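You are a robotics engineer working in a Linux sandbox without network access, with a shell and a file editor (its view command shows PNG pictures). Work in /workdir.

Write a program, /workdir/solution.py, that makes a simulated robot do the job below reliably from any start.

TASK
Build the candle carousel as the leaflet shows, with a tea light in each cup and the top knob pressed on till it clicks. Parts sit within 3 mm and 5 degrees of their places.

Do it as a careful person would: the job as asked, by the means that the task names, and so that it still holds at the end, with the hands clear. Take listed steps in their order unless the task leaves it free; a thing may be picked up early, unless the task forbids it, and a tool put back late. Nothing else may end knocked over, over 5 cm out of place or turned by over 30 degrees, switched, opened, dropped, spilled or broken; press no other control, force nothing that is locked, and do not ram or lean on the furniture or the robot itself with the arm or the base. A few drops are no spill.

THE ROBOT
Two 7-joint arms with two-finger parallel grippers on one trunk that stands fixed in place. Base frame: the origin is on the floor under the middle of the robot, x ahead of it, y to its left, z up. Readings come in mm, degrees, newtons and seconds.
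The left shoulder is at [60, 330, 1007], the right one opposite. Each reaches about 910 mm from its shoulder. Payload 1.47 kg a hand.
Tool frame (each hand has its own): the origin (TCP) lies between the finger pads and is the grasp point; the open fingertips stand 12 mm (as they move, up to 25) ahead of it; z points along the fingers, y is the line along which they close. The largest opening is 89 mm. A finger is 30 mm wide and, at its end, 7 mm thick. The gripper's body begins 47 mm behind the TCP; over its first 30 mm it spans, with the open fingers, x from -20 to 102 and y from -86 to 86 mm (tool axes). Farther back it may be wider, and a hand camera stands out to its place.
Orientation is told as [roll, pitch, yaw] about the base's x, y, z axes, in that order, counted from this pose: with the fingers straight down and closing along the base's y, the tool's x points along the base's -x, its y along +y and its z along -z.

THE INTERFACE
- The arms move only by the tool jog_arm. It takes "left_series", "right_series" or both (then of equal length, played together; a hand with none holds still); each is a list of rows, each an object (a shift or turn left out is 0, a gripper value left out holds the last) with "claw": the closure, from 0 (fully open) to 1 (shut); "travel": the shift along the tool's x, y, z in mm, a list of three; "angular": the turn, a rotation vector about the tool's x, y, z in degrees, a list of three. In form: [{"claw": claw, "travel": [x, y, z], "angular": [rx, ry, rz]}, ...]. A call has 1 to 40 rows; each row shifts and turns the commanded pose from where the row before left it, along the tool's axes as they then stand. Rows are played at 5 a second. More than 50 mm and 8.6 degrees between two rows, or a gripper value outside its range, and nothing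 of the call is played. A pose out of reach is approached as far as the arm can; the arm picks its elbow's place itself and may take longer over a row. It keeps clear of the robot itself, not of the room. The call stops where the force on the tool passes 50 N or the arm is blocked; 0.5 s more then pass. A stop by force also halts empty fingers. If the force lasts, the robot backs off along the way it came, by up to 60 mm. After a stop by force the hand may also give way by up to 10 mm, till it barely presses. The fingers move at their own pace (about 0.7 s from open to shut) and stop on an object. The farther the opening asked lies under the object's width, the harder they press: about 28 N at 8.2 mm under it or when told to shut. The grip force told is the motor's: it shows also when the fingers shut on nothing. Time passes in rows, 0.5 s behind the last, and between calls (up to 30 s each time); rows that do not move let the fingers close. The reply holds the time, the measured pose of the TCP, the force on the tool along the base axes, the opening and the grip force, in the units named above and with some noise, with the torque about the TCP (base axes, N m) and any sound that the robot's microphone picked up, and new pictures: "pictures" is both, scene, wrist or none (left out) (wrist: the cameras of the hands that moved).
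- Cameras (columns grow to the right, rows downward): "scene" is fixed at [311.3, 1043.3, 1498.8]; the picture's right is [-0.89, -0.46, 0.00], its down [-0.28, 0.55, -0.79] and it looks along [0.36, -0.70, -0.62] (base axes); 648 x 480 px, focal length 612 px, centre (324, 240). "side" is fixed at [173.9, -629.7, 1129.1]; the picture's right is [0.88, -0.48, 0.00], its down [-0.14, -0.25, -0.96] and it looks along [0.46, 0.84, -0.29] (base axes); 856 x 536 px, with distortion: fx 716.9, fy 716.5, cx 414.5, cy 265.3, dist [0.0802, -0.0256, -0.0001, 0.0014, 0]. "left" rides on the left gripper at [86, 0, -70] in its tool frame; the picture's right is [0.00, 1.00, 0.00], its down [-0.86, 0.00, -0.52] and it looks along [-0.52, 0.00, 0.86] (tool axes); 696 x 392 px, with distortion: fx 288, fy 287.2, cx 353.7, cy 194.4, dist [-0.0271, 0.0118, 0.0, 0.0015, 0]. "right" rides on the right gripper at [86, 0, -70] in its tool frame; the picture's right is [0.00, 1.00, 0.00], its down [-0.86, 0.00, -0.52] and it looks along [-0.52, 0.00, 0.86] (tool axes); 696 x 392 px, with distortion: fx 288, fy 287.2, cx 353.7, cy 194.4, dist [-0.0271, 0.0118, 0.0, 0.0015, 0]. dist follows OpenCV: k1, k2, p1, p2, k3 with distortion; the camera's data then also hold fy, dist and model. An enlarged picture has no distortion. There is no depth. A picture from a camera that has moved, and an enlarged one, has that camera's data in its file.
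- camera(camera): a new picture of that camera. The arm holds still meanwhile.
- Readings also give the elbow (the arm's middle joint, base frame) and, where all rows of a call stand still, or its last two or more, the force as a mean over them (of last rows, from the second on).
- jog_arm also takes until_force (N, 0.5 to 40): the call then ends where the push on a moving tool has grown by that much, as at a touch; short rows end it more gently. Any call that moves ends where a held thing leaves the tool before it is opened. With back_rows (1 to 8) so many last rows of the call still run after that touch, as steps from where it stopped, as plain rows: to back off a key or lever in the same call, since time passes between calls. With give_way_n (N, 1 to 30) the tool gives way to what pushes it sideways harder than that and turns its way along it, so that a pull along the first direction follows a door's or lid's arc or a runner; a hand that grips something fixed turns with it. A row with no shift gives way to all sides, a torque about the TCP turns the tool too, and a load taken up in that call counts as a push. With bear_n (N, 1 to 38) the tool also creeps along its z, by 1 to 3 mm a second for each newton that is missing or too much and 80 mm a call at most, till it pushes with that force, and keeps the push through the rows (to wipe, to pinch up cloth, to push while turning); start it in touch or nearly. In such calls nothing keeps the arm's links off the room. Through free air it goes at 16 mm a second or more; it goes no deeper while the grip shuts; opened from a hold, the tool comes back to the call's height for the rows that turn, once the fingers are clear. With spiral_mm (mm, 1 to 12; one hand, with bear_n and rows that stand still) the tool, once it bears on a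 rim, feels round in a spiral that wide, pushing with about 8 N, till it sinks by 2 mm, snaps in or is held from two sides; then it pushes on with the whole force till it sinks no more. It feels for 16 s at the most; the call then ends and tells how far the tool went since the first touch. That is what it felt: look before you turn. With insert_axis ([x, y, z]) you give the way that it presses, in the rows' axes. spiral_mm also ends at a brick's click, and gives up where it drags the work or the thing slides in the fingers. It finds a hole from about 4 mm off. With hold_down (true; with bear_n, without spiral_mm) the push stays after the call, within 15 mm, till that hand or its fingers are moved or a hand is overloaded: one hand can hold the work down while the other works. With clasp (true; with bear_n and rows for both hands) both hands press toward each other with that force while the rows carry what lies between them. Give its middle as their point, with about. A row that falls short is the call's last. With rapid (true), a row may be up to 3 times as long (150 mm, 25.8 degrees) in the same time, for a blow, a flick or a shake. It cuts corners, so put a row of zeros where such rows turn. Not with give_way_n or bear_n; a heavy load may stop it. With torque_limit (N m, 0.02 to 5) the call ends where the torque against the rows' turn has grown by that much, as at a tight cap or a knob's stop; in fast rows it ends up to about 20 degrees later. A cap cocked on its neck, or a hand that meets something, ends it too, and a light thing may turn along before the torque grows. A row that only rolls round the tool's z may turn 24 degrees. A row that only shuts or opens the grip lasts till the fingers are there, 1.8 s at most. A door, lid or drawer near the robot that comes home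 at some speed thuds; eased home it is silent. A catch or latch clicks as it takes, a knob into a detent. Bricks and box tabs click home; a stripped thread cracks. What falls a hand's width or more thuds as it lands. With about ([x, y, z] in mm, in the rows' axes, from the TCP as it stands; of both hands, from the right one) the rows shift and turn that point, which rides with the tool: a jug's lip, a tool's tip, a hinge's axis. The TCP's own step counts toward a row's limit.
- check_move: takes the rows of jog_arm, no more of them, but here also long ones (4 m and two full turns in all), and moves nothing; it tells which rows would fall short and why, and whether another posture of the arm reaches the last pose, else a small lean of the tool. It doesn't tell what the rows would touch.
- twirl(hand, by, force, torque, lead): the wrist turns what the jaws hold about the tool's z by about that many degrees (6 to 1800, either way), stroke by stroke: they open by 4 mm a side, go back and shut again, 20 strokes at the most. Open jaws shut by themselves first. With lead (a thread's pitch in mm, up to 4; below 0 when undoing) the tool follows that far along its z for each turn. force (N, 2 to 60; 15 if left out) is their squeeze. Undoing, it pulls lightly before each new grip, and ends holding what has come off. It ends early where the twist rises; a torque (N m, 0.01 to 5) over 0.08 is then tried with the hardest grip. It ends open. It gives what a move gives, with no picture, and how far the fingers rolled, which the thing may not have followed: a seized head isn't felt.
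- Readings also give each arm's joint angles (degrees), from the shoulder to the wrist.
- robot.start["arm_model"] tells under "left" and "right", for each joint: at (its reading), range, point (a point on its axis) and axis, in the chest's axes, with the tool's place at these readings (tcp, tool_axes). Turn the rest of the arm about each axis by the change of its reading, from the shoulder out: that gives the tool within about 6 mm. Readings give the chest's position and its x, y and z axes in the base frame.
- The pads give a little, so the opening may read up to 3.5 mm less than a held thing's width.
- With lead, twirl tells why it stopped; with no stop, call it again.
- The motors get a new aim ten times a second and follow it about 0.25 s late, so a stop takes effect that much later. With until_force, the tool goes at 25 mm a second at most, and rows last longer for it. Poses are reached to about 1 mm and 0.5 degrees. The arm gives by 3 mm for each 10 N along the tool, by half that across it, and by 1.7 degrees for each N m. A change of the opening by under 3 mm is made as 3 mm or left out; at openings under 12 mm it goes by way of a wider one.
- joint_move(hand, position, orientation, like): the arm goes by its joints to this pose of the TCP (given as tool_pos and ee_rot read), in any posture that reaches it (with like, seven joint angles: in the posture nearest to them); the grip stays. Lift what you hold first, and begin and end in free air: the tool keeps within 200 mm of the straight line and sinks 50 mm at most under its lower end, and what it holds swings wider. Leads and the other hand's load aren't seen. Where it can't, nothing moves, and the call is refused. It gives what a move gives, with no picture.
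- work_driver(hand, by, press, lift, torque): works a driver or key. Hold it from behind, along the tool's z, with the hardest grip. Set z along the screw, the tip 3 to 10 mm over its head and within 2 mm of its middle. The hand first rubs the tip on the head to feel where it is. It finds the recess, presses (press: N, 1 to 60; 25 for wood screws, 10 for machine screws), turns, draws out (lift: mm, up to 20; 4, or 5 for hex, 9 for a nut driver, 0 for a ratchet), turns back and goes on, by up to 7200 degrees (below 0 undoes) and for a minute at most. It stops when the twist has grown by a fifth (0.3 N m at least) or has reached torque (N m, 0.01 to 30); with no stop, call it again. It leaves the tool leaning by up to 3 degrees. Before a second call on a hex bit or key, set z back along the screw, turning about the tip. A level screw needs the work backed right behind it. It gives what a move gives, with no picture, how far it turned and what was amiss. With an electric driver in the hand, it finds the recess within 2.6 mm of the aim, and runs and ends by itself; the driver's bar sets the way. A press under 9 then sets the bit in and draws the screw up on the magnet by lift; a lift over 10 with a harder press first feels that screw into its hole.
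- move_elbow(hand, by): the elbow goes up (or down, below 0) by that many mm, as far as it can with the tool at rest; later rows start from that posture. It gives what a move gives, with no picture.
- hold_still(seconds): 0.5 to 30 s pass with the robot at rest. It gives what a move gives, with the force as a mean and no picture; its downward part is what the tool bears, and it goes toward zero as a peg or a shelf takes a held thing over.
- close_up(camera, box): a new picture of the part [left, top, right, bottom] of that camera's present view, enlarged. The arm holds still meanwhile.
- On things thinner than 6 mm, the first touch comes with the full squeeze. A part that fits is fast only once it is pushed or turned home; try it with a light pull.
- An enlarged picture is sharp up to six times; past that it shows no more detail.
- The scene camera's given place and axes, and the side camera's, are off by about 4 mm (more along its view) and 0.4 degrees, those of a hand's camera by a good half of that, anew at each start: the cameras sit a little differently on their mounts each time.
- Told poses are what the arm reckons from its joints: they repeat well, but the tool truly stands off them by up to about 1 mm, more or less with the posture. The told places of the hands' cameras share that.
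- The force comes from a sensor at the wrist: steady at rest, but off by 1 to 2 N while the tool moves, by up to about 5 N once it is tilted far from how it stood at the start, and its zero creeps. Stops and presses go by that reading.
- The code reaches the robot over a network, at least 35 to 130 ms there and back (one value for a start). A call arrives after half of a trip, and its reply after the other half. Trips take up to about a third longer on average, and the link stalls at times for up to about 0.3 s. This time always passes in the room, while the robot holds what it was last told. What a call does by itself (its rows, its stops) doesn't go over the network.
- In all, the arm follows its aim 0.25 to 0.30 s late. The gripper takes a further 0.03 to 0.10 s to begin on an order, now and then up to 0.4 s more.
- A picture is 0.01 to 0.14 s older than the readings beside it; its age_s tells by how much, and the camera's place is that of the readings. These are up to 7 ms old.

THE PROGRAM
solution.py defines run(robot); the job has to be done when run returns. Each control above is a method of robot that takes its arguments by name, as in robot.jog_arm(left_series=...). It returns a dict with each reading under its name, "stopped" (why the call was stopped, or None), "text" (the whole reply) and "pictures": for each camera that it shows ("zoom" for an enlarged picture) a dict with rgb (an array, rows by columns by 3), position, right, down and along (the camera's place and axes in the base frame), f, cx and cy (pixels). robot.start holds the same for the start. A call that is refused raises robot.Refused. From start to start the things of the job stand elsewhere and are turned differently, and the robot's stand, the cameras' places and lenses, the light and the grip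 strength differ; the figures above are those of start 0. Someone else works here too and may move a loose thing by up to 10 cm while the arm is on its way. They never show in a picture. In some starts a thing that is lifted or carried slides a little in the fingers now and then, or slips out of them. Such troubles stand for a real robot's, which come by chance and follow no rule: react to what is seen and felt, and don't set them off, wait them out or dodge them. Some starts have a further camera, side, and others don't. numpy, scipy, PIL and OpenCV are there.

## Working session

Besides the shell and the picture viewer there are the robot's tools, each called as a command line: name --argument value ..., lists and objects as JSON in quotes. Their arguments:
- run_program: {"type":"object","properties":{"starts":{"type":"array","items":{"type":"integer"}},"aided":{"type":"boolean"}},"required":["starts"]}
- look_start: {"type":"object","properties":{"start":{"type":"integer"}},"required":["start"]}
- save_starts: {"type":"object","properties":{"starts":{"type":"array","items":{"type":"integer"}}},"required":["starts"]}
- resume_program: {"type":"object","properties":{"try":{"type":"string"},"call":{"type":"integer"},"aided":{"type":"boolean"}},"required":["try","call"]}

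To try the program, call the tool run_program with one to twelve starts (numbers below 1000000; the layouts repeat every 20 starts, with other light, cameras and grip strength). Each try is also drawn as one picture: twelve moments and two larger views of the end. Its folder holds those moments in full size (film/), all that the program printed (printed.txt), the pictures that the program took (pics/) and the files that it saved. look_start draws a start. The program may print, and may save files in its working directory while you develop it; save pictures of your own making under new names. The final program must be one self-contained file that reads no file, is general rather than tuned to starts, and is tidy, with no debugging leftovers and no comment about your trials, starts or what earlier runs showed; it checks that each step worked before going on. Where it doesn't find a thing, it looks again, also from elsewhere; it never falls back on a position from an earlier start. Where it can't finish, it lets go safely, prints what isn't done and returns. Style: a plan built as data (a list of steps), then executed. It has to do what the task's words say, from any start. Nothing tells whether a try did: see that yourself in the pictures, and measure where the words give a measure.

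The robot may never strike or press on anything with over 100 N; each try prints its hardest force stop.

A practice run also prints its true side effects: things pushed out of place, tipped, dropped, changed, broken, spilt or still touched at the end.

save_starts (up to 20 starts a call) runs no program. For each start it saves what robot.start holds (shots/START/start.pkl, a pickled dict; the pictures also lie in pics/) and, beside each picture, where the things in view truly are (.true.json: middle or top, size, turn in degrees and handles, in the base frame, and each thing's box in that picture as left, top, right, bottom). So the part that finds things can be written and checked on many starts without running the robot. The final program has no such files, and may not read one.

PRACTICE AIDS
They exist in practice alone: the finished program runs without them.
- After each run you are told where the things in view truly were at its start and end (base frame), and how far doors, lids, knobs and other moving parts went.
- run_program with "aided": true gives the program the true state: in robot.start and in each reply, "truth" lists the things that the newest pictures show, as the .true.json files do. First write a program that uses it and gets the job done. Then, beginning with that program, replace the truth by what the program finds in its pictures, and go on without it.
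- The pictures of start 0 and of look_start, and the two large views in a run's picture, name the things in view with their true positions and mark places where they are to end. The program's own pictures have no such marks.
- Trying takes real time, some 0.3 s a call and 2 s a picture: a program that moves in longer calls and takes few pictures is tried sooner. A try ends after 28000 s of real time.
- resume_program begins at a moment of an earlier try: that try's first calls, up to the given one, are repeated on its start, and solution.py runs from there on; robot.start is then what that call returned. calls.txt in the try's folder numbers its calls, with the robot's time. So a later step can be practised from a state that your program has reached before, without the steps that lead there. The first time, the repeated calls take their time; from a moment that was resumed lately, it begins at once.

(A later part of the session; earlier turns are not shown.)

```bash
cd /workdir/dev; sed -n 520,900p final.py
```

```text
            total, onward = dijkstra(cost, indices=1, return_predecessors=True)
            if np.isinf(total[0]):
                break
            way = [0]
            while way[-1] != 1:
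                way.append(onward[way[-1]])
            legs = list(zip(way, way[1:]))
            unchecked = [leg for leg in legs if leg not in checked]
            if not unchecked:
                return [(nodes[j], room[i, j]) for i, j in legs]
            for i, j in unchecked:
                ends = nodes[sorted((i, j), key=lambda node: rooms[node])]
                room[i, j] = room[j, i] = self.narrowest(*ends, floor[i, j])
                checked.add((i, j))
        return None


class Arm:
    """The left arm. Rows are relative, so it keeps track of the stance that it has commanded."""
    MOST_ROWS = 40

    def __init__(self, robot):
        self.robot = robot
        self.reach, self.clicked = Reach(robot.start), False
        self.read(robot.start)
        self.aim, self.readings = self.pose, 1

    def read(self, reply):
        turn = Rotation.from_euler("xyz", reply["left_ee_rot"], degrees=True).as_matrix()
        tool = frame(*reply["left_tool_pos"])
        tool[:3, :3] = turn @ READING_ZERO
        self.pose = tool @ TOOL_TO_HAND
        self.width = reply["left_width"]
        self.clicked |= "snap" in str(reply.get("heard"))
        self.settled = False

    def settle(self):
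        if not self.settled:
            self.read(self.robot.hold_still(seconds=0.5))
            self.settled = True

    @property
    def stance(self):
        return self.reach.stance_of(self.aim)

    @property
    def height(self):
        return self.pose[2, 3]

    def unfold(self, stance):
        """Goes to the stance by the joints, into a posture with the wrist's roll in mid range."""
        turn = Rotation.from_matrix((hand_frame(stance) @ TOOL_TO_HAND)[:3, :3] @ READING_ZERO)
        self.read(self.robot.joint_move(hand="left", position=stance[:3].tolist(),
                                        orientation=turn.as_euler("xyz", degrees=True).tolist(),
                                        like=[0, 0, 0, 120, 0, 40, 0]))
        self.aim, self.readings = self.pose, 1

    def jog(self, rows, **options):
        """Plays the rows and tells why they ended early, if they did."""
        reply = self.robot.jog_arm(left_series=rows, **options)
        self.read(reply)
        return reply["stopped"] or next((key for key in reply if "out of reach" in key), None)

    def play(self, stances, width=None, **options):
        """Commands one row for each stance."""
        rows, aim = [], self.aim
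        for stance in stances:
            step = TOOL_TO_HAND @ inverse(aim) @ hand_frame(stance) @ TOOL_TO_HAND
            turn = Rotation.from_matrix(step[:3, :3]).as_rotvec(degrees=True)
            rows.append({"travel": step[:3, 3].tolist(), "angular": turn.tolist()})
            aim = hand_frame(stance)
        if width is not None:
            rows[0]["claw"] = self.closure(width)
        stop = self.jog(rows, **options)
        self.aim = aim
        return stop

    def move(self, goal, stride=26.0, width=None):
        """A straight, eased move through free air."""
        start = self.stance
        step = goal - start
        count = int(max(norm(step[:3]) / stride, norm(step[3:]) / min(5.4, stride / 3))) + 1
        share = np.arange(1, count + 1) / count
        stances = start + step * (share ** 2 * (3 - 2 * share))[:, None]
        for first in range(0, count, self.MOST_ROWS):
            stop = self.play(stances[first:first + self.MOST_ROWS], width)
            if stop:
                self.aim, self.readings = self.pose, 1
                raise Setback(stop)
        self.readings += 1
        gain = max(0.2, 1 / self.readings)
        error = inverse(self.aim) @ self.pose
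        turn = Rotation.from_matrix(error[:3, :3]).as_rotvec(degrees=True)
        self.aim = self.aim @ nudge(gain * np.r_[error[:3, 3], turn])

    def lower(self, height, force, stride):
        """Goes straight down to this height, or till it meets the force; tells if it met it."""
        start = self.stance
        count = min(int(abs(start[2] - height) / stride) + 1, self.MOST_ROWS)
        stances = np.linspace(start, np.r_[start[:2], height, start[3:]], count + 1)[1:]
        stop = self.play(stances, until_force=force)
        if stop:
            self.aim[2, 3], self.readings = self.height, 0
            if "as much as was asked" not in stop:
                self.aim = self.pose
                raise Setback(stop)
        return bool(stop)

    @staticmethod
    def closure(width):
        return float(np.clip(1 - width / 89.5, 0, 1))

    def grip(self, width):
        self.jog([{"claw": self.closure(width)}])


# ---------------------------------------------------------------------------- seeing

def plate(half_width, tip, end, inner, outer, rounding):
    """A flat piece of a finger, with rounded corners at its tip."""
    arc = np.radians(np.linspace(0, 90, 5))
    rim = [(half_width - rounding * (1 - np.cos(a)), tip + rounding * (1 - np.sin(a))) for a in arc]
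    return Solid([(side * x, y, z) for x, z in rim + [(half_width, end)]
                  for side in (-1, 1) for y in (inner, outer)])


OPEN_FINGERS = [piece for side in (-1, 1) for piece in
                (plate(16.1, -11.5, 28.3, side * 46.5, side * 51.5, 3.8),
                 plate(14.7, -10.4, 27.1, side * 44.6, side * 46.5, 2.8))]


class View:
    """A picture without distortion, and the frame of the camera that took it."""
    FAINTEST, WEIGHT, GUESSES = 1.0, 40.0, 900

    def __init__(self, picture, camera):
        self.rgb, self.camera = picture["rgb"].astype(np.float32) / 255, camera
        self.eye, self.into_camera = camera[:3, 3], inverse(camera)
        self.f, self.centre = picture["f"], np.array([picture["cx"], picture["cy"]]) - 0.5
        self.size = np.array(self.rgb.shape[1::-1])

    def project(self, points):
        points = apply(self.into_camera, points)
        return self.centre + self.f * points[..., :2] / np.maximum(points[..., 2:], 1.0)

    def cast(self, pixels, height):
        """Where the rays through these pixels meet a level plane."""
        rays = np.c_[(pixels - self.centre) / self.f, np.ones(len(pixels))] @ self.camera[:3, :3].T
        return self.eye + rays * (height - self.eye[2]) / np.minimum(rays[:, 2:], -0.2)

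    def looks_onto(self, pose):
        """Whether it sees the top of a part at this pose from above rather than edge on."""
        eye = apply(inverse(pose), self.eye)
        return eye[2] > 0.4 * norm(eye)

    def mask(self, colour):
        hsv = cv2.cvtColor(cv2.blur(self.rgb, (3, 3)), cv2.COLOR_RGB2HSV)
        hue, saturation, value = cv2.split(hsv)
        return (((hue - colour[0]) % 360 <= colour[1] - colour[0]) & (value > 0.2)
                & (colour[2] <= saturation) & (saturation <= colour[3])).astype(np.uint8)

    def shows(self, colour, points):
        """The share of each row of points that has this colour."""
        pixels = self.project(points).astype(np.float32)
        return cv2.remap(self.mask(colour), pixels, None, cv2.INTER_NEAREST).mean(1)

    @cached_property
    def edges(self):
        """At each pixel a vector: the edge's share of the strongest nearby, at twice its angle."""
        lab = cv2.GaussianBlur(cv2.cvtColor(self.rgb, cv2.COLOR_RGB2Lab), (0, 0), 1.0)
        slope = (cv2.Scharr(lab, -1, 1, 0) + 1j * cv2.Scharr(lab, -1, 0, 1)) / 32
        strongest = cv2.dilate((abs(slope) ** 2).sum(2), np.ones((7, 7)))
        strongest = cv2.GaussianBlur(strongest, (0, 0), 1.5)
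        edges = (slope ** 2).sum(2) / (strongest + self.FAINTEST ** 2)
        return np.dstack([edges.real, edges.imag]).astype(np.float32)

    def blurred(self, blur):
        return cv2.GaussianBlur(self.edges, (0, 0), blur) * float(np.hypot(1, blur / 1.2))

    @staticmethod
    def support(edges, pixels, normals):
        """How well the edges bear out each row of pixels with these normals, up to 1."""
        found = cv2.remap(edges, pixels.astype(np.float32), None, cv2.INTER_LINEAR)
        return (found * normals).sum(-1).mean(-1)

    def outline(self, solids, pose, others=(), most=600):
        """Evenly spread points of the edges in sight, their normals, and the share in sight."""
        pieces = [solid.edges(apply(inverse(pose), self.eye)) for solid in solids]
        points, steps = (np.vstack(part) for part in zip(*pieces))
        points, steps = apply(pose, points), steps @ pose[:3, :3].T
        along = (self.project(points + steps) - self.project(points)) @ [1, 1j]
        length = np.cumsum(abs(along))
        chosen = np.unique(length.searchsorted(np.linspace(0, length[-1], most, endpoint=False)))

        def unhidden(chosen, solids, place, margin):
            local, eye = apply(inverse(place), points), apply(inverse(place), self.eye)
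            for solid in solids:
                chosen = chosen[~solid.hides(local[chosen], eye, margin)]
            return chosen

        chosen = whole = unhidden(chosen, solids, pose, -0.25)
        pixels = self.project(points[chosen])
        chosen = chosen[((pixels > 4) & (pixels < self.size - 5)).all(1)]
        for other, place in others:
            around = self.project(apply(place, np.vstack([solid.corners for solid in other])))
            if all(around.max(0) > pixels.min(0) - 9) and all(around.min(0) < pixels.max(0) + 9):
                chosen = unhidden(chosen, other, place, 1.2)
        normals = -np.exp(2j * np.angle(along[chosen]))
        return points[chosen], np.c_[normals.real, normals.imag], len(chosen) / max(len(whole), 1)

    def fit(self, solids, pose, spread, axes, others=(), in_sight=0.08):
        """The pose near the given one that the edges bear out best, and their support for it.

        The spread tells how far the pose may be off, along and about the axes. The support is
        None if too small a share of the solids is in sight."""
        def moved(change):
            return axes @ nudge(change * spread) @ inverse(axes) @ pose

        chance, best = np.random.default_rng(0), np.zeros(6)
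        for rounds, stride in ((7, 1.3), (5, 0.15), (0, 0)):
            points, normals, share = self.outline(solids, moved(best), others)
            if share < in_sight:
                return pose, None
            local, pixels = apply(inverse(moved(best)), points), self.project(points)
            slopes = np.array([self.project(apply(moved(best + step), local)) - pixels
                               for step in np.eye(6) / 100]) * 100
            effect = np.sqrt((slopes ** 2).sum(2).mean(1))
            guesses, stride = best[None], np.full(6, stride)
            for _ in range(rounds):
                guesses = chance.normal(chance.choice(guesses, self.GUESSES), stride)
                support = self.support(self.blurred(0.15 * (stride * effect).max()),
                                       pixels + np.tensordot(guesses - best, slopes, 1), normals)
                cost = (guesses ** 2).sum(1) / 2 - self.WEIGHT * support
                guesses = guesses[cost.argsort()[:30]]
                stride = np.clip(guesses.std(0), 0.4 * stride, 0.7 * stride)
            best = guesses[:10].mean(0)
        return moved(best), self.support(self.edges, pixels[None], normals)[0]

    def best_fit(self, solids, poses, spreads, others=()):
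        """Fits the solids from each pose, and goes on from the best with narrower spreads."""
        for spread in spreads:
            fits = [self.fit(solids, pose, np.array(spread), pose, others) for pose in poses]
            fits = sorted(((pose, support or 0) for pose, support in fits), key=lambda fit: -fit[1])
            poses = [pose for pose, _ in fits[:1 + len(fits) // 5]]
        return fits[0]

    def fit_leaning(self, solids, pose, others):
        """Fits a part near this pose that may lean any way, or lie on top of another."""
        poses = [upright(pose) @ frame(z=up, yaw=yaw, pitch=lean) @ frame(yaw=-yaw)
                 for up, lean in ((0, 18), (10, 40)) for yaw in range(0, 360, 45)]
        spreads = [(5, 5, 6, 9, 9, 8), (4, 4, 6, 6, 6, 4)] + 2 * [(2, 2, 4, 3, 3, 2)]
        return self.best_fit(solids, [pose] + poses, spreads, others)

    def likely_poses(self, kind, poses, tile, others):
        """For each pose, the shift within a tile that colour and edges speak for most."""
        edges, mask = self.blurred(1.5), self.mask(kind.colour).astype(np.float32)
        main = kind.body[0].points
        spots = (main[::len(main) // 16] + main.mean(0)) / 2
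        shifts = np.array(list(itertools.product(*[np.arange(-tile / 2, tile / 2, 2)] * 2, [0])))
        for pose in poses:
            pixels = self.project(apply(pose, spots) + shifts[:, None]).astype(np.float32)
            colour = cv2.remap(mask, pixels, None, cv2.INTER_NEAREST).mean(1)
            fitting = colour > 0.5
            if fitting.any():
                points, normals, share = self.outline(kind.body + kind.marks, pose, others, 200)
                if share > 0.3:
                    pixels = self.project(points + shifts[fitting, None])
                    score = self.support(edges, pixels, normals) * colour[fitting]
                    yield score.max(), frame(*shifts[fitting][score.argmax()]) @ pose


def largest_patch(mask):
    """The convex hull of the largest patch in the mask, in pixels."""
    mask = cv2.morphologyEx(mask, cv2.MORPH_OPEN, np.ones((3, 3)))
    patches = cv2.findContours(mask, cv2.RETR_EXTERNAL, cv2.CHAIN_APPROX_SIMPLE)[0]
    if not patches:
        raise Setback("the kit is not in sight")
    return cv2.convexHull(max(patches, key=cv2.contourArea))[:, 0]


class Eye:
    """The camera on the left hand. It finds the parts and measures where they are."""
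    FINGERS_SEEN, SEEN, FOUND, CLEARLY_SEEN = 0.3, 0.36, 0.48, 0.55
    MOST_ZOOM, TILE, LEEWAY = 5, 40, 3.0

    def __init__(self, robot, arm, scene):
        self.robot, self.arm, self.scene = robot, arm, scene
        self.lens = lens = robot.start["pictures"]["left"]
        camera, axes = frame(*lens["position"]), np.c_[lens["right"], lens["down"], lens["along"]]
        camera[:3, :3] = Rotation.from_matrix(axes).as_matrix()
        self.mount = inverse(arm.pose) @ camera

    def view(self, points=None):
        """A new picture: enlarged round these points, or the whole."""
        self.arm.settle()
        whole = View(self.lens, self.arm.pose @ self.mount)
        pixels = [[0, 0], whole.size] if points is None else whole.project(points)
        pixels = np.clip(pixels, 0, whole.size)
        half = whole.size / 2 * max(*np.ptp(pixels, axis=0) / whole.size, 1 / self.MOST_ZOOM)
        middle = np.clip((pixels.min(0) + pixels.max(0)) / 2, half, whole.size - half)
        box = np.r_[middle - half, middle + half].astype(int).tolist()
        return View(self.robot.close_up(camera="left", box=box)["pictures"]["zoom"], whole.camera)

    def calibrate(self):
        """Corrects the camera's place on the hand by the open fingers, if it sees them clearly."""
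        view = self.view(apply(self.arm.pose, corners_of(slab(-20, 20, -58, 58, -16, 30))))
        hand = self.arm.pose
        guesses = [hand @ frame(x, 0, z) for x in (-5, 0, 5) for z in range(-9, 10, 3)]
        spreads = [(3, 3, 3, 0, 0, 0), (1, 1, 1, 0.3, 0.3, 0.3)]
        seen, support = view.best_fit(OPEN_FINGERS, guesses, spreads)
        if support >= self.FINGERS_SEEN:
            self.mount = inverse(seen) @ hand @ self.mount
        return support >= self.FINGERS_SEEN

    def cover(self, but=None):
        """What may hide a part from the camera."""
        pads = [Solid(corners_of(prism)) for prism in fingers(self.arm.width)]
        return [(pads, self.arm.pose)] + [(t.kind.body, t.pose) for t in self.scene if t is not but]

    def measure(self, thing, tilt=None, in_sight=0.08):
        """Corrects a thing's pose by a close-up. Gives the edges' support, None if it is hidden."""
        kind, held = thing.kind, thing.host is self.arm
        solids = kind.body + kind.marks + (kind.peg if held else ())
        around = np.vstack([corners_of(prism + [0, 0, 0, 8, 8, 0, 0]) for prism in kind.prisms])
        view = self.view(apply(thing.pose, around))
        if held:
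            axes = thing.pose @ frame(z=kind.pad_low + 6)
            spread = np.array([1, 0.6, 1, 1.5, 2, 0.7 if kind.period else 0])
            wide = spread * 4
        else:
            axes, tilt = thing.pose, tilt or kind.play[0]
            spread = np.array([1.5, 1.5, 1, tilt, tilt, kind.play[1]])
            wide = spread * [4, 4, 2, 2, 2, 3]
        others = self.cover(but=thing)
        pose, support = view.fit(solids, thing.pose, spread, axes, others, in_sight)
        if support is None:
            return None
        other_pose, other_support = view.fit(solids, thing.pose, wide, axes, others, in_sight)
        if (other_support or 0) > support + 0.05:
            pose, support = other_pose, other_support
        if kind.is_flat and thing.host is None and support < self.CLEARLY_SEEN:
            other_pose, other_support = view.fit_leaning(solids, thing.pose, others)
            if other_support >= self.CLEARLY_SEEN and view.looks_onto(other_pose):
                pose, support = other_pose, other_support
        if kind.face and view.shows(kind.colour, apply(pose, [kind.face]))[0] < 0.3:
            return 0.0
        if support >= self.SEEN:
            thing.put(pose)
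        return support

    def sees(self, thing, tilt=None):
        return (self.measure(thing, tilt) or 0) >= self.SEEN

    def survey(self):
        """Checks on the known parts that are in sight, and searches for those not known."""
        whole = self.view()
        mat = largest_patch(whole.mask(TEAL))
        if not any(self.sees(base) for base in self.scene.of(BASE)):
            self.find_base(whole, mat)
        self.check()
        for kind in LEAFLET:
            if len(self.scene.of(kind)) < kind.count:
                self.search(kind, whole, mat)

    def check(self):
        """Looks at the parts that are well in sight, and forgets those that are gone."""
        parts = [part for kind in LEAFLET for part in self.scene.of(kind)]
        supports = [self.measure(part, 2 if part.seat else None, in_sight=0.5) for part in parts]
        for part, support in reversed(list(zip(parts, supports))):
            if support is None or self.scene.guests(part):
                continue
            if support < self.SEEN:
                self.scene.remove(part)
            elif part.seat:
                self.scene.settle(part, self.LEEWAY)

    def find_base(self, whole, mat):
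        """The base is the largest wooden disc on the mat; its size tells how far off it is."""
        on_mat = cv2.fillConvexPoly(np.zeros(whole.size[::-1], np.uint8), mat, 1)
        level = whole.eye[2] - 100
        rim = whole.cast(largest_patch(whole.mask(WOOD) * on_mat), level)
```

```bash
cd /workdir/dev; sed -n 900,1250p final.py
```

```text
        rim = whole.cast(largest_patch(whole.mask(WOOD) * on_mat), level)
        middle, radius = cv2.minEnclosingCircle(rim[:, :2].astype(np.float32))
        middle = whole.eye + (np.r_[middle, level] - whole.eye) * BASE_RADIUS / radius
        view = self.view(middle + corners_of(BASE.prisms[0]) * 1.15)
        poses = [frame(*middle, yaw) for yaw in range(-60, 91, 30)]
        pose = view.best_fit(BASE.body + BASE.marks, poses, [(4, 4, 8, 0.3, 0.3, 10)])[0]
        base = Thing(BASE, upright(pose))
        if (self.measure(base) or 0) < self.FOUND:
            raise Setback("the base is not found")
        for known in self.scene.of(BASE):
            known.put(BASE.facing(base.pose, known.pose))
        if not self.scene:
            self.scene.append(base)

    def tiles(self, whole, mat):
        """Middles of tiles that cover the mat and what lies round it, on the mat or on the base."""
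        base, table = self.scene.of(BASE)[0].position, self.scene.table
        grid = [np.arange(side.min() - 60, side.max() + 60, self.TILE)
                for side in whole.cast(mat, table).T[:2]]
        places = np.array(list(itertools.product(*grid)))
        on_base = norm(places - base[:2], axis=1) < BASE_RADIUS
        return np.c_[places, np.where(on_base, base[2], table)]

    def search(self, kind, whole, mat):
        """Takes a close look at the likeliest places of the missing parts of a kind."""
        missing, cover = kind.count - len(self.scene.of(kind)), self.cover()
        poses = [frame(x, y, z + kind.holder[2], yaw) for x, y, z in self.tiles(whole, mat)
                 for yaw in np.arange(0, kind.period or 1, 10)]
        seats = [seat.pose for seat in self.scene.free_seats(kind)]
        guesses = sorted([*whole.likely_poses(kind, poses, self.TILE, cover),
                          *whole.likely_poses(kind, seats, 4, cover)], key=lambda guess: -guess[0])
        tried = Scene()
        for _, pose in guesses:
            if len(self.scene.of(kind)) == kind.count or len(tried) > missing + 3:
                break
            thing = Thing(kind, pose)
            if not tried.has(thing) and not self.scene.has(thing):
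                tried.append(thing)
                support = self.measure(thing, in_sight=0.25) or 0
                if support >= self.FOUND and not self.scene.has(thing):
                    self.scene.append(thing)
                    self.scene.settle(thing, self.LEEWAY)


# ---------------------------------------------------------------------------- the job

LOOKOUTS = ((540, -50, 0), (530, -200, 20), (530, 110, 20), (470, -50, 30))
PROBES = ((0, 0), (0, 0), (1, 0), (-1, 0), (0, 1), (0, -1))


class Builder:
    """Carries out the steps of the plan."""

    def __init__(self, robot):
        self.robot, self.scene, self.arm = robot, Scene(), Arm(robot)
        self.reach, self.eye = self.arm.reach, Eye(robot, self.arm, self.scene)
        self.lookouts = [np.r_[self.reach.shoulder + offset, 0, 31, 0] for offset in LOOKOUTS]
        self.tour = itertools.cycle(self.lookouts)
        self.taken_from, self.tries = None, Counter()

    @property
    def held(self):
        return next((thing for thing in self.scene if thing.host is self.arm), None)

    def space(self, width, without=(), load=None):
        things = [t for t in self.scene if t is not self.held and t not in without]
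        return Space(self.reach, self.scene.table, things, width, load)

    def seat_space(self, seat):
        """The room for the hand as it lets go at this seat."""
        kind, host = seat.kind, seat.host
        return self.space(kind.width + kind.let_go, [host, host.host] + self.scene.loose(kind))

    def travel(self, goal):
        space = self.space(self.arm.width, load=self.held)
        if space.clearance(self.arm.stance) < 1:
            self.arm.move(shifted(self.arm.stance, up=30), stride=6)
        for stance, room in space.route(self.arm.stance, goal):
            self.arm.move(stance, stride=max(8.0, 1.85 * room))

    def best_stance(self, kind, pose, grip, space, rise):
        """The roomiest stance that holds a part of this kind upright at this pose, and its ease."""
        bearing = self.reach.bearing(pose[:3, 3])
        if kind.period:
            turns = wrap(yaw_of(pose) + np.arange(0, 360, kind.period) - bearing)
        else:
            turns = np.arange(-160, 161, 4)
        best_ease, best = -np.inf, None
        for turn in sorted(turns, key=abs):
            cost = 0 if kind.period else abs(turn) / 80
            if best_ease >= Space.ROOMY - cost:
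                break
            turned = levelled(pose) @ frame(yaw=bearing + turn - yaw_of(pose))
            stance = self.reach.stance_of(turned @ inverse(grip))
            cost += max(0, abs(stance[5]) - 6) / 4
            ease = space.ease([shifted(stance, up=up) for up in np.linspace(0, rise, 3)]) - cost
            if ease > best_ease:
                best_ease, best = ease, stance
        return best_ease, best

    def next_seat(self, kind):
        """Far seats come first; the fan is kept in balance by filling opposite slots in turn."""
        seats = self.scene.free_seats(kind)
        if kind is BLADE:
            numbers = [seat.number for seat in seats]
            seats = [seat for seat in seats if (seat.number + 3) % 6 not in numbers] or seats
        return max(seats, key=lambda seat: norm(seat.position - self.reach.shoulder))

    def choose(self, seat):
        """The part to take for this seat, and the hand's tilt that leaves room at both ends."""
        kind, round_seat, options = seat.kind, self.seat_space(seat), []
        for rank, tilt in enumerate(kind.tilts):
            grip = grip_for(kind, tilt)
            placing = self.best_stance(kind, seat.pose, grip, round_seat, kind.depth + 20)[0]
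            for part in self.scene.loose(kind):
                space = self.space(kind.width + kind.gape, [part])
                ease = min(placing, self.best_stance(kind, part.pose, grip, space, kind.hover)[0])
                cost = (0.4 * rank + norm(part.position - seat.position) / 100
                        + 2 * self.tries[seat, tilt] + 2 * self.tries[part])
                if ease >= 1:
                    options.append((min(ease, 8) - cost, part, tilt))
        if not options:
            raise Setback(f"no {kind.name} is found that the hand has room to take")
        _, part, tilt = max(options, key=lambda option: option[0])
        self.tries.update([(seat, tilt), part])
        return part, tilt

    def pick(self, part, tilt):
        kind, arm = part.kind, self.arm
        grip, opening = grip_for(kind, tilt), min(kind.width + kind.gape, FULL_OPENING)
        for _ in range(3):
            expected, space = part.position, self.space(opening, [part])
            stance = self.best_stance(kind, part.pose, grip, space, kind.hover)[1]
            self.travel(shifted(stance, up=kind.hover))
            arm.grip(opening)
            if not self.eye.sees(part):
                self.scene.remove(part)
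                raise Setback(f"the {kind.name} is no longer where it was")
            if norm(part.position - expected) < 6:
                break
        part.put(kind.facing(part.pose, hand_frame(stance) @ grip))
        stance, expected = self.reach.stance_of(levelled(part.pose) @ inverse(grip)), part.position
        arm.move(shifted(stance, up=kind.top - kind.pad_low + 8), stride=14)
        taken = (not arm.lower(stance[2], force=8, stride=5)
                 and self.eye.sees(part) and norm(part.position - expected) < 4)
        if taken:
            arm.grip(kind.width - 13)
        if not taken or not self.grips(kind):
            arm.grip(opening)
            arm.move(shifted(arm.stance, up=kind.hover), stride=8)
            self.scene.remove(part)
            raise Setback(f"the {kind.name} is not between the fingers")
        self.taken_from = part.pose
        self.scene.add_holder(part)
        part.hand_to(arm)
        part.place[1, 3] = 0
        arm.move(shifted(arm.stance, up=16), stride=4)
        arm.move(shifted(arm.stance, up=29), stride=14)
        self.eye.measure(part)

    def grips(self, kind):
        self.arm.settle()
        return abs(self.arm.width - kind.width) < 3.5

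    def approach(self, part, pose, space):
        """Brings the part near this pose, to look at both; tells if the part is seen."""
        stance = self.best_stance(part.kind, pose, part.place, space, part.kind.depth + 20)[1]
        (ahead, aside, up), space = part.kind.peek, self.space(self.arm.width, load=part)
        peeks = [shifted(stance, share * ahead, share * side * aside, up, tilt)
                 for share in (1, 0.5, 0) for tilt in (0, 6, 12) for side in (1, -1)]
        self.travel(max(peeks, key=lambda peek: min(space.ease([peek]), 5)))
        return self.eye.sees(part)

    def seating_stance(self, part, pose, space, fall):
        """The stance that brings the part to this pose, upright if there is room for that."""
        kind, options = part.kind, []
        yaw = yaw_of(kind.facing(pose, part.pose))
        for lean, turn in itertools.product((0, -2, 2, -4, 4), (0,) if kind.period else (0, -6, 6)):
            target = frame(*apply(pose, kind.tip), yaw + turn, lean) @ frame(*-kind.tip)
            stance = self.reach.stance_of(target @ inverse(part.place))
            ease = space.ease([shifted(stance, up=up) for up in (fall, 15, 30)])
            if ease >= 1:
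                options.append((min(ease, 2.5) - abs(lean) / 3 - abs(turn) / 30, stance))
        return max(options, key=lambda option: option[0])[1] if options else None

    def insert(self, part, pose, space, rim, probe):
        """Lowers the part to this pose and tells if it went in; if not, lifts it off again.

        Where the pads would meet the rim round it, the part is left to fall the last bit."""
        kind, arm = part.kind, self.arm
        fall = max(0, rim + 0.3 - pad_height(kind, part.place))
        stance = self.seating_stance(part, pose, space, fall)
        if stance is None:
            return False
        entry = shifted(stance, *probe, up=kind.depth + 3)
        arm.move(shifted(entry, up=7), stride=10)
        arm.move(entry, stride=4)
        for force in (5, 10):
            arm.lower(stance[2] + (fall or -force - 4), force, stride=1.5)
            if arm.height - stance[2] < fall + 1.5:
                return True
        if arm.height - stance[2] < kind.depth / 2:
            return True
        arm.move(shifted(entry, up=7), stride=4)
        return False

    def let_go(self, part):
        kind, arm = part.kind, self.arm
        arm.grip(min(kind.width + kind.let_go, FULL_OPENING))
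        part.hand_to(None)
        arm.move(shifted(arm.stance, up=max(kind.top - kind.pad_low + 12, 30)), stride=10)

    def place(self, part, seat):
        """Seats the held part, feeling round for the way in, and looks how it sits."""
        kind = part.kind
        for probe in PROBES:
            if not self.approach(part, seat.pose, self.seat_space(seat)):
                raise Setback(f"the {kind.name} is not seen in the hand")
            if not self.eye.sees(seat.host):
                raise Setback(f"the {seat.host.kind.name} is not seen")
            if self.insert(part, seat.pose, self.seat_space(seat), kind.rim, probe):
                break
        else:
            raise Setback(f"the {kind.name} does not go into its seat")
        self.let_go(part)
        seat.take(part)
        self.eye.measure(seat.host)
        seen = self.eye.sees(part, tilt=2)
        self.scene.settle(part)
        if not (seen and part.seat):
            part.hand_to(None)
            raise Setback(f"the {kind.name} does not sit well")

    def empty_hand(self):
        """Returns what the hand still holds to where it came from."""
        part = self.held
        if part and not self.grips(part.kind):
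            self.scene.remove(part)
        elif part:
            pose, space = self.taken_from, self.space(part.kind.width + part.kind.let_go)
            for probe in PROBES:
                self.approach(part, pose, space)
                if self.insert(part, pose, space, 0, probe):
                    break
            else:
                self.arm.lower(self.arm.height - part.kind.depth - 30, force=5, stride=2)
            self.let_go(part)

    def park(self, step):
        """Takes the right arm out of the way and the left one over the table."""
        park = self.reach.shoulder * [1, -1, 1] + [340, -320, 43]
        self.robot.joint_move(hand="right", position=park.tolist(), orientation=[0, 0, -45],
                              like=self.robot.start["right_joint angles"])
        self.arm.unfold(self.lookouts[0])
        self.arm.grip(FULL_OPENING)

    def calibrate(self, step):
        for lookout in self.lookouts:
            self.travel(lookout)
            if self.eye.calibrate():
                return
        raise Setback("the fingers are not seen clearly")

    def survey(self, step):
        """Looks over the mat, each time from another place, till no part is missing."""
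        self.empty_hand()
        for _ in self.lookouts:
            self.travel(next(self.tour))
            self.arm.grip(FULL_OPENING)
            self.eye.survey()
            if all(len(self.scene.of(kind)) == kind.count for kind in LEAFLET):
                break

    def fit(self, step):
        seat = self.next_seat(step.kind)
        part, tilt = self.choose(seat)
        self.pick(part, tilt)
        self.place(part, seat)

    def press(self, step):
        """Pushes the knob down with the shut fingertips, harder and harder, till it clicks."""
        knob, arm = self.scene.seated(KNOB)[0], self.arm
        grip = frame(z=-KNOB.top - fingertip(0))
        stance = self.best_stance(KNOB, knob.pose, grip, self.space(0, [knob]), 20)[1]
        self.travel(shifted(stance, up=20))
        arm.grip(0)
        arm.move(shifted(stance, up=6), stride=6)
        for force in (15, 28, 40):
            if not arm.clicked:
                arm.lower(stance[2] - 1.4 * force, force, stride=force / 10)
        arm.move(shifted(stance, up=30), stride=8)
        if not arm.clicked:
            raise Setback("the knob has not clicked")

    def inspect(self, step):
        self.survey(step)
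        for kind in LEAFLET:
            if len(self.scene.seated(kind)) < kind.count:
                raise Setback(f"a {kind.name} is not in its seat")

    def withdraw(self, step=None):
        self.empty_hand()
        self.travel(shifted(self.lookouts[0], ahead=-60, up=40))

    def has_done(self, step):
        if step.action == "fit":
            return len(self.scene.seated(step.kind)) >= step.number
        return step.action == "press" and self.arm.clicked


@dataclass(frozen=True)
class Step:
    action: str
    kind: Kind = None
    number: int = 1

    def __str__(self):
        return f"{self.action} {self.kind.name} {self.number}" if self.kind else self.action


PLAN = [Step("park"),
        Step("calibrate"),
        Step("survey"),
        *(Step("fit", kind, n + 1) for kind in LEAFLET for n in range(kind.count)),
        Step("press", KNOB),
        Step("inspect"),
        Step("withdraw")]
MOST_SETBACKS = 5


def run(robot):
    """Works through the plan. After a setback it looks over the mat again and goes on."""
    builder, setbacks, index = Builder(robot), Counter(), 0
    while index < len(PLAN):
        step = PLAN[index]
        try:
            if not builder.has_done(step):
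                getattr(builder, step.action)(step)
            index += 1
        except (Setback, robot.Refused) as setback:
            print(f"{step}: {setback}")
            setbacks[step] += 1
            if setbacks[step] > MOST_SETBACKS:
                undone = itertools.filterfalse(builder.has_done, PLAN[index:])
                print("Not done:", ", ".join(map(str, undone)))
                with suppress(Setback, robot.Refused):
                    builder.withdraw()
                return
            index = min(index, PLAN.index(Step("survey")))
    print("The carousel is built, and its knob has clicked.")
```

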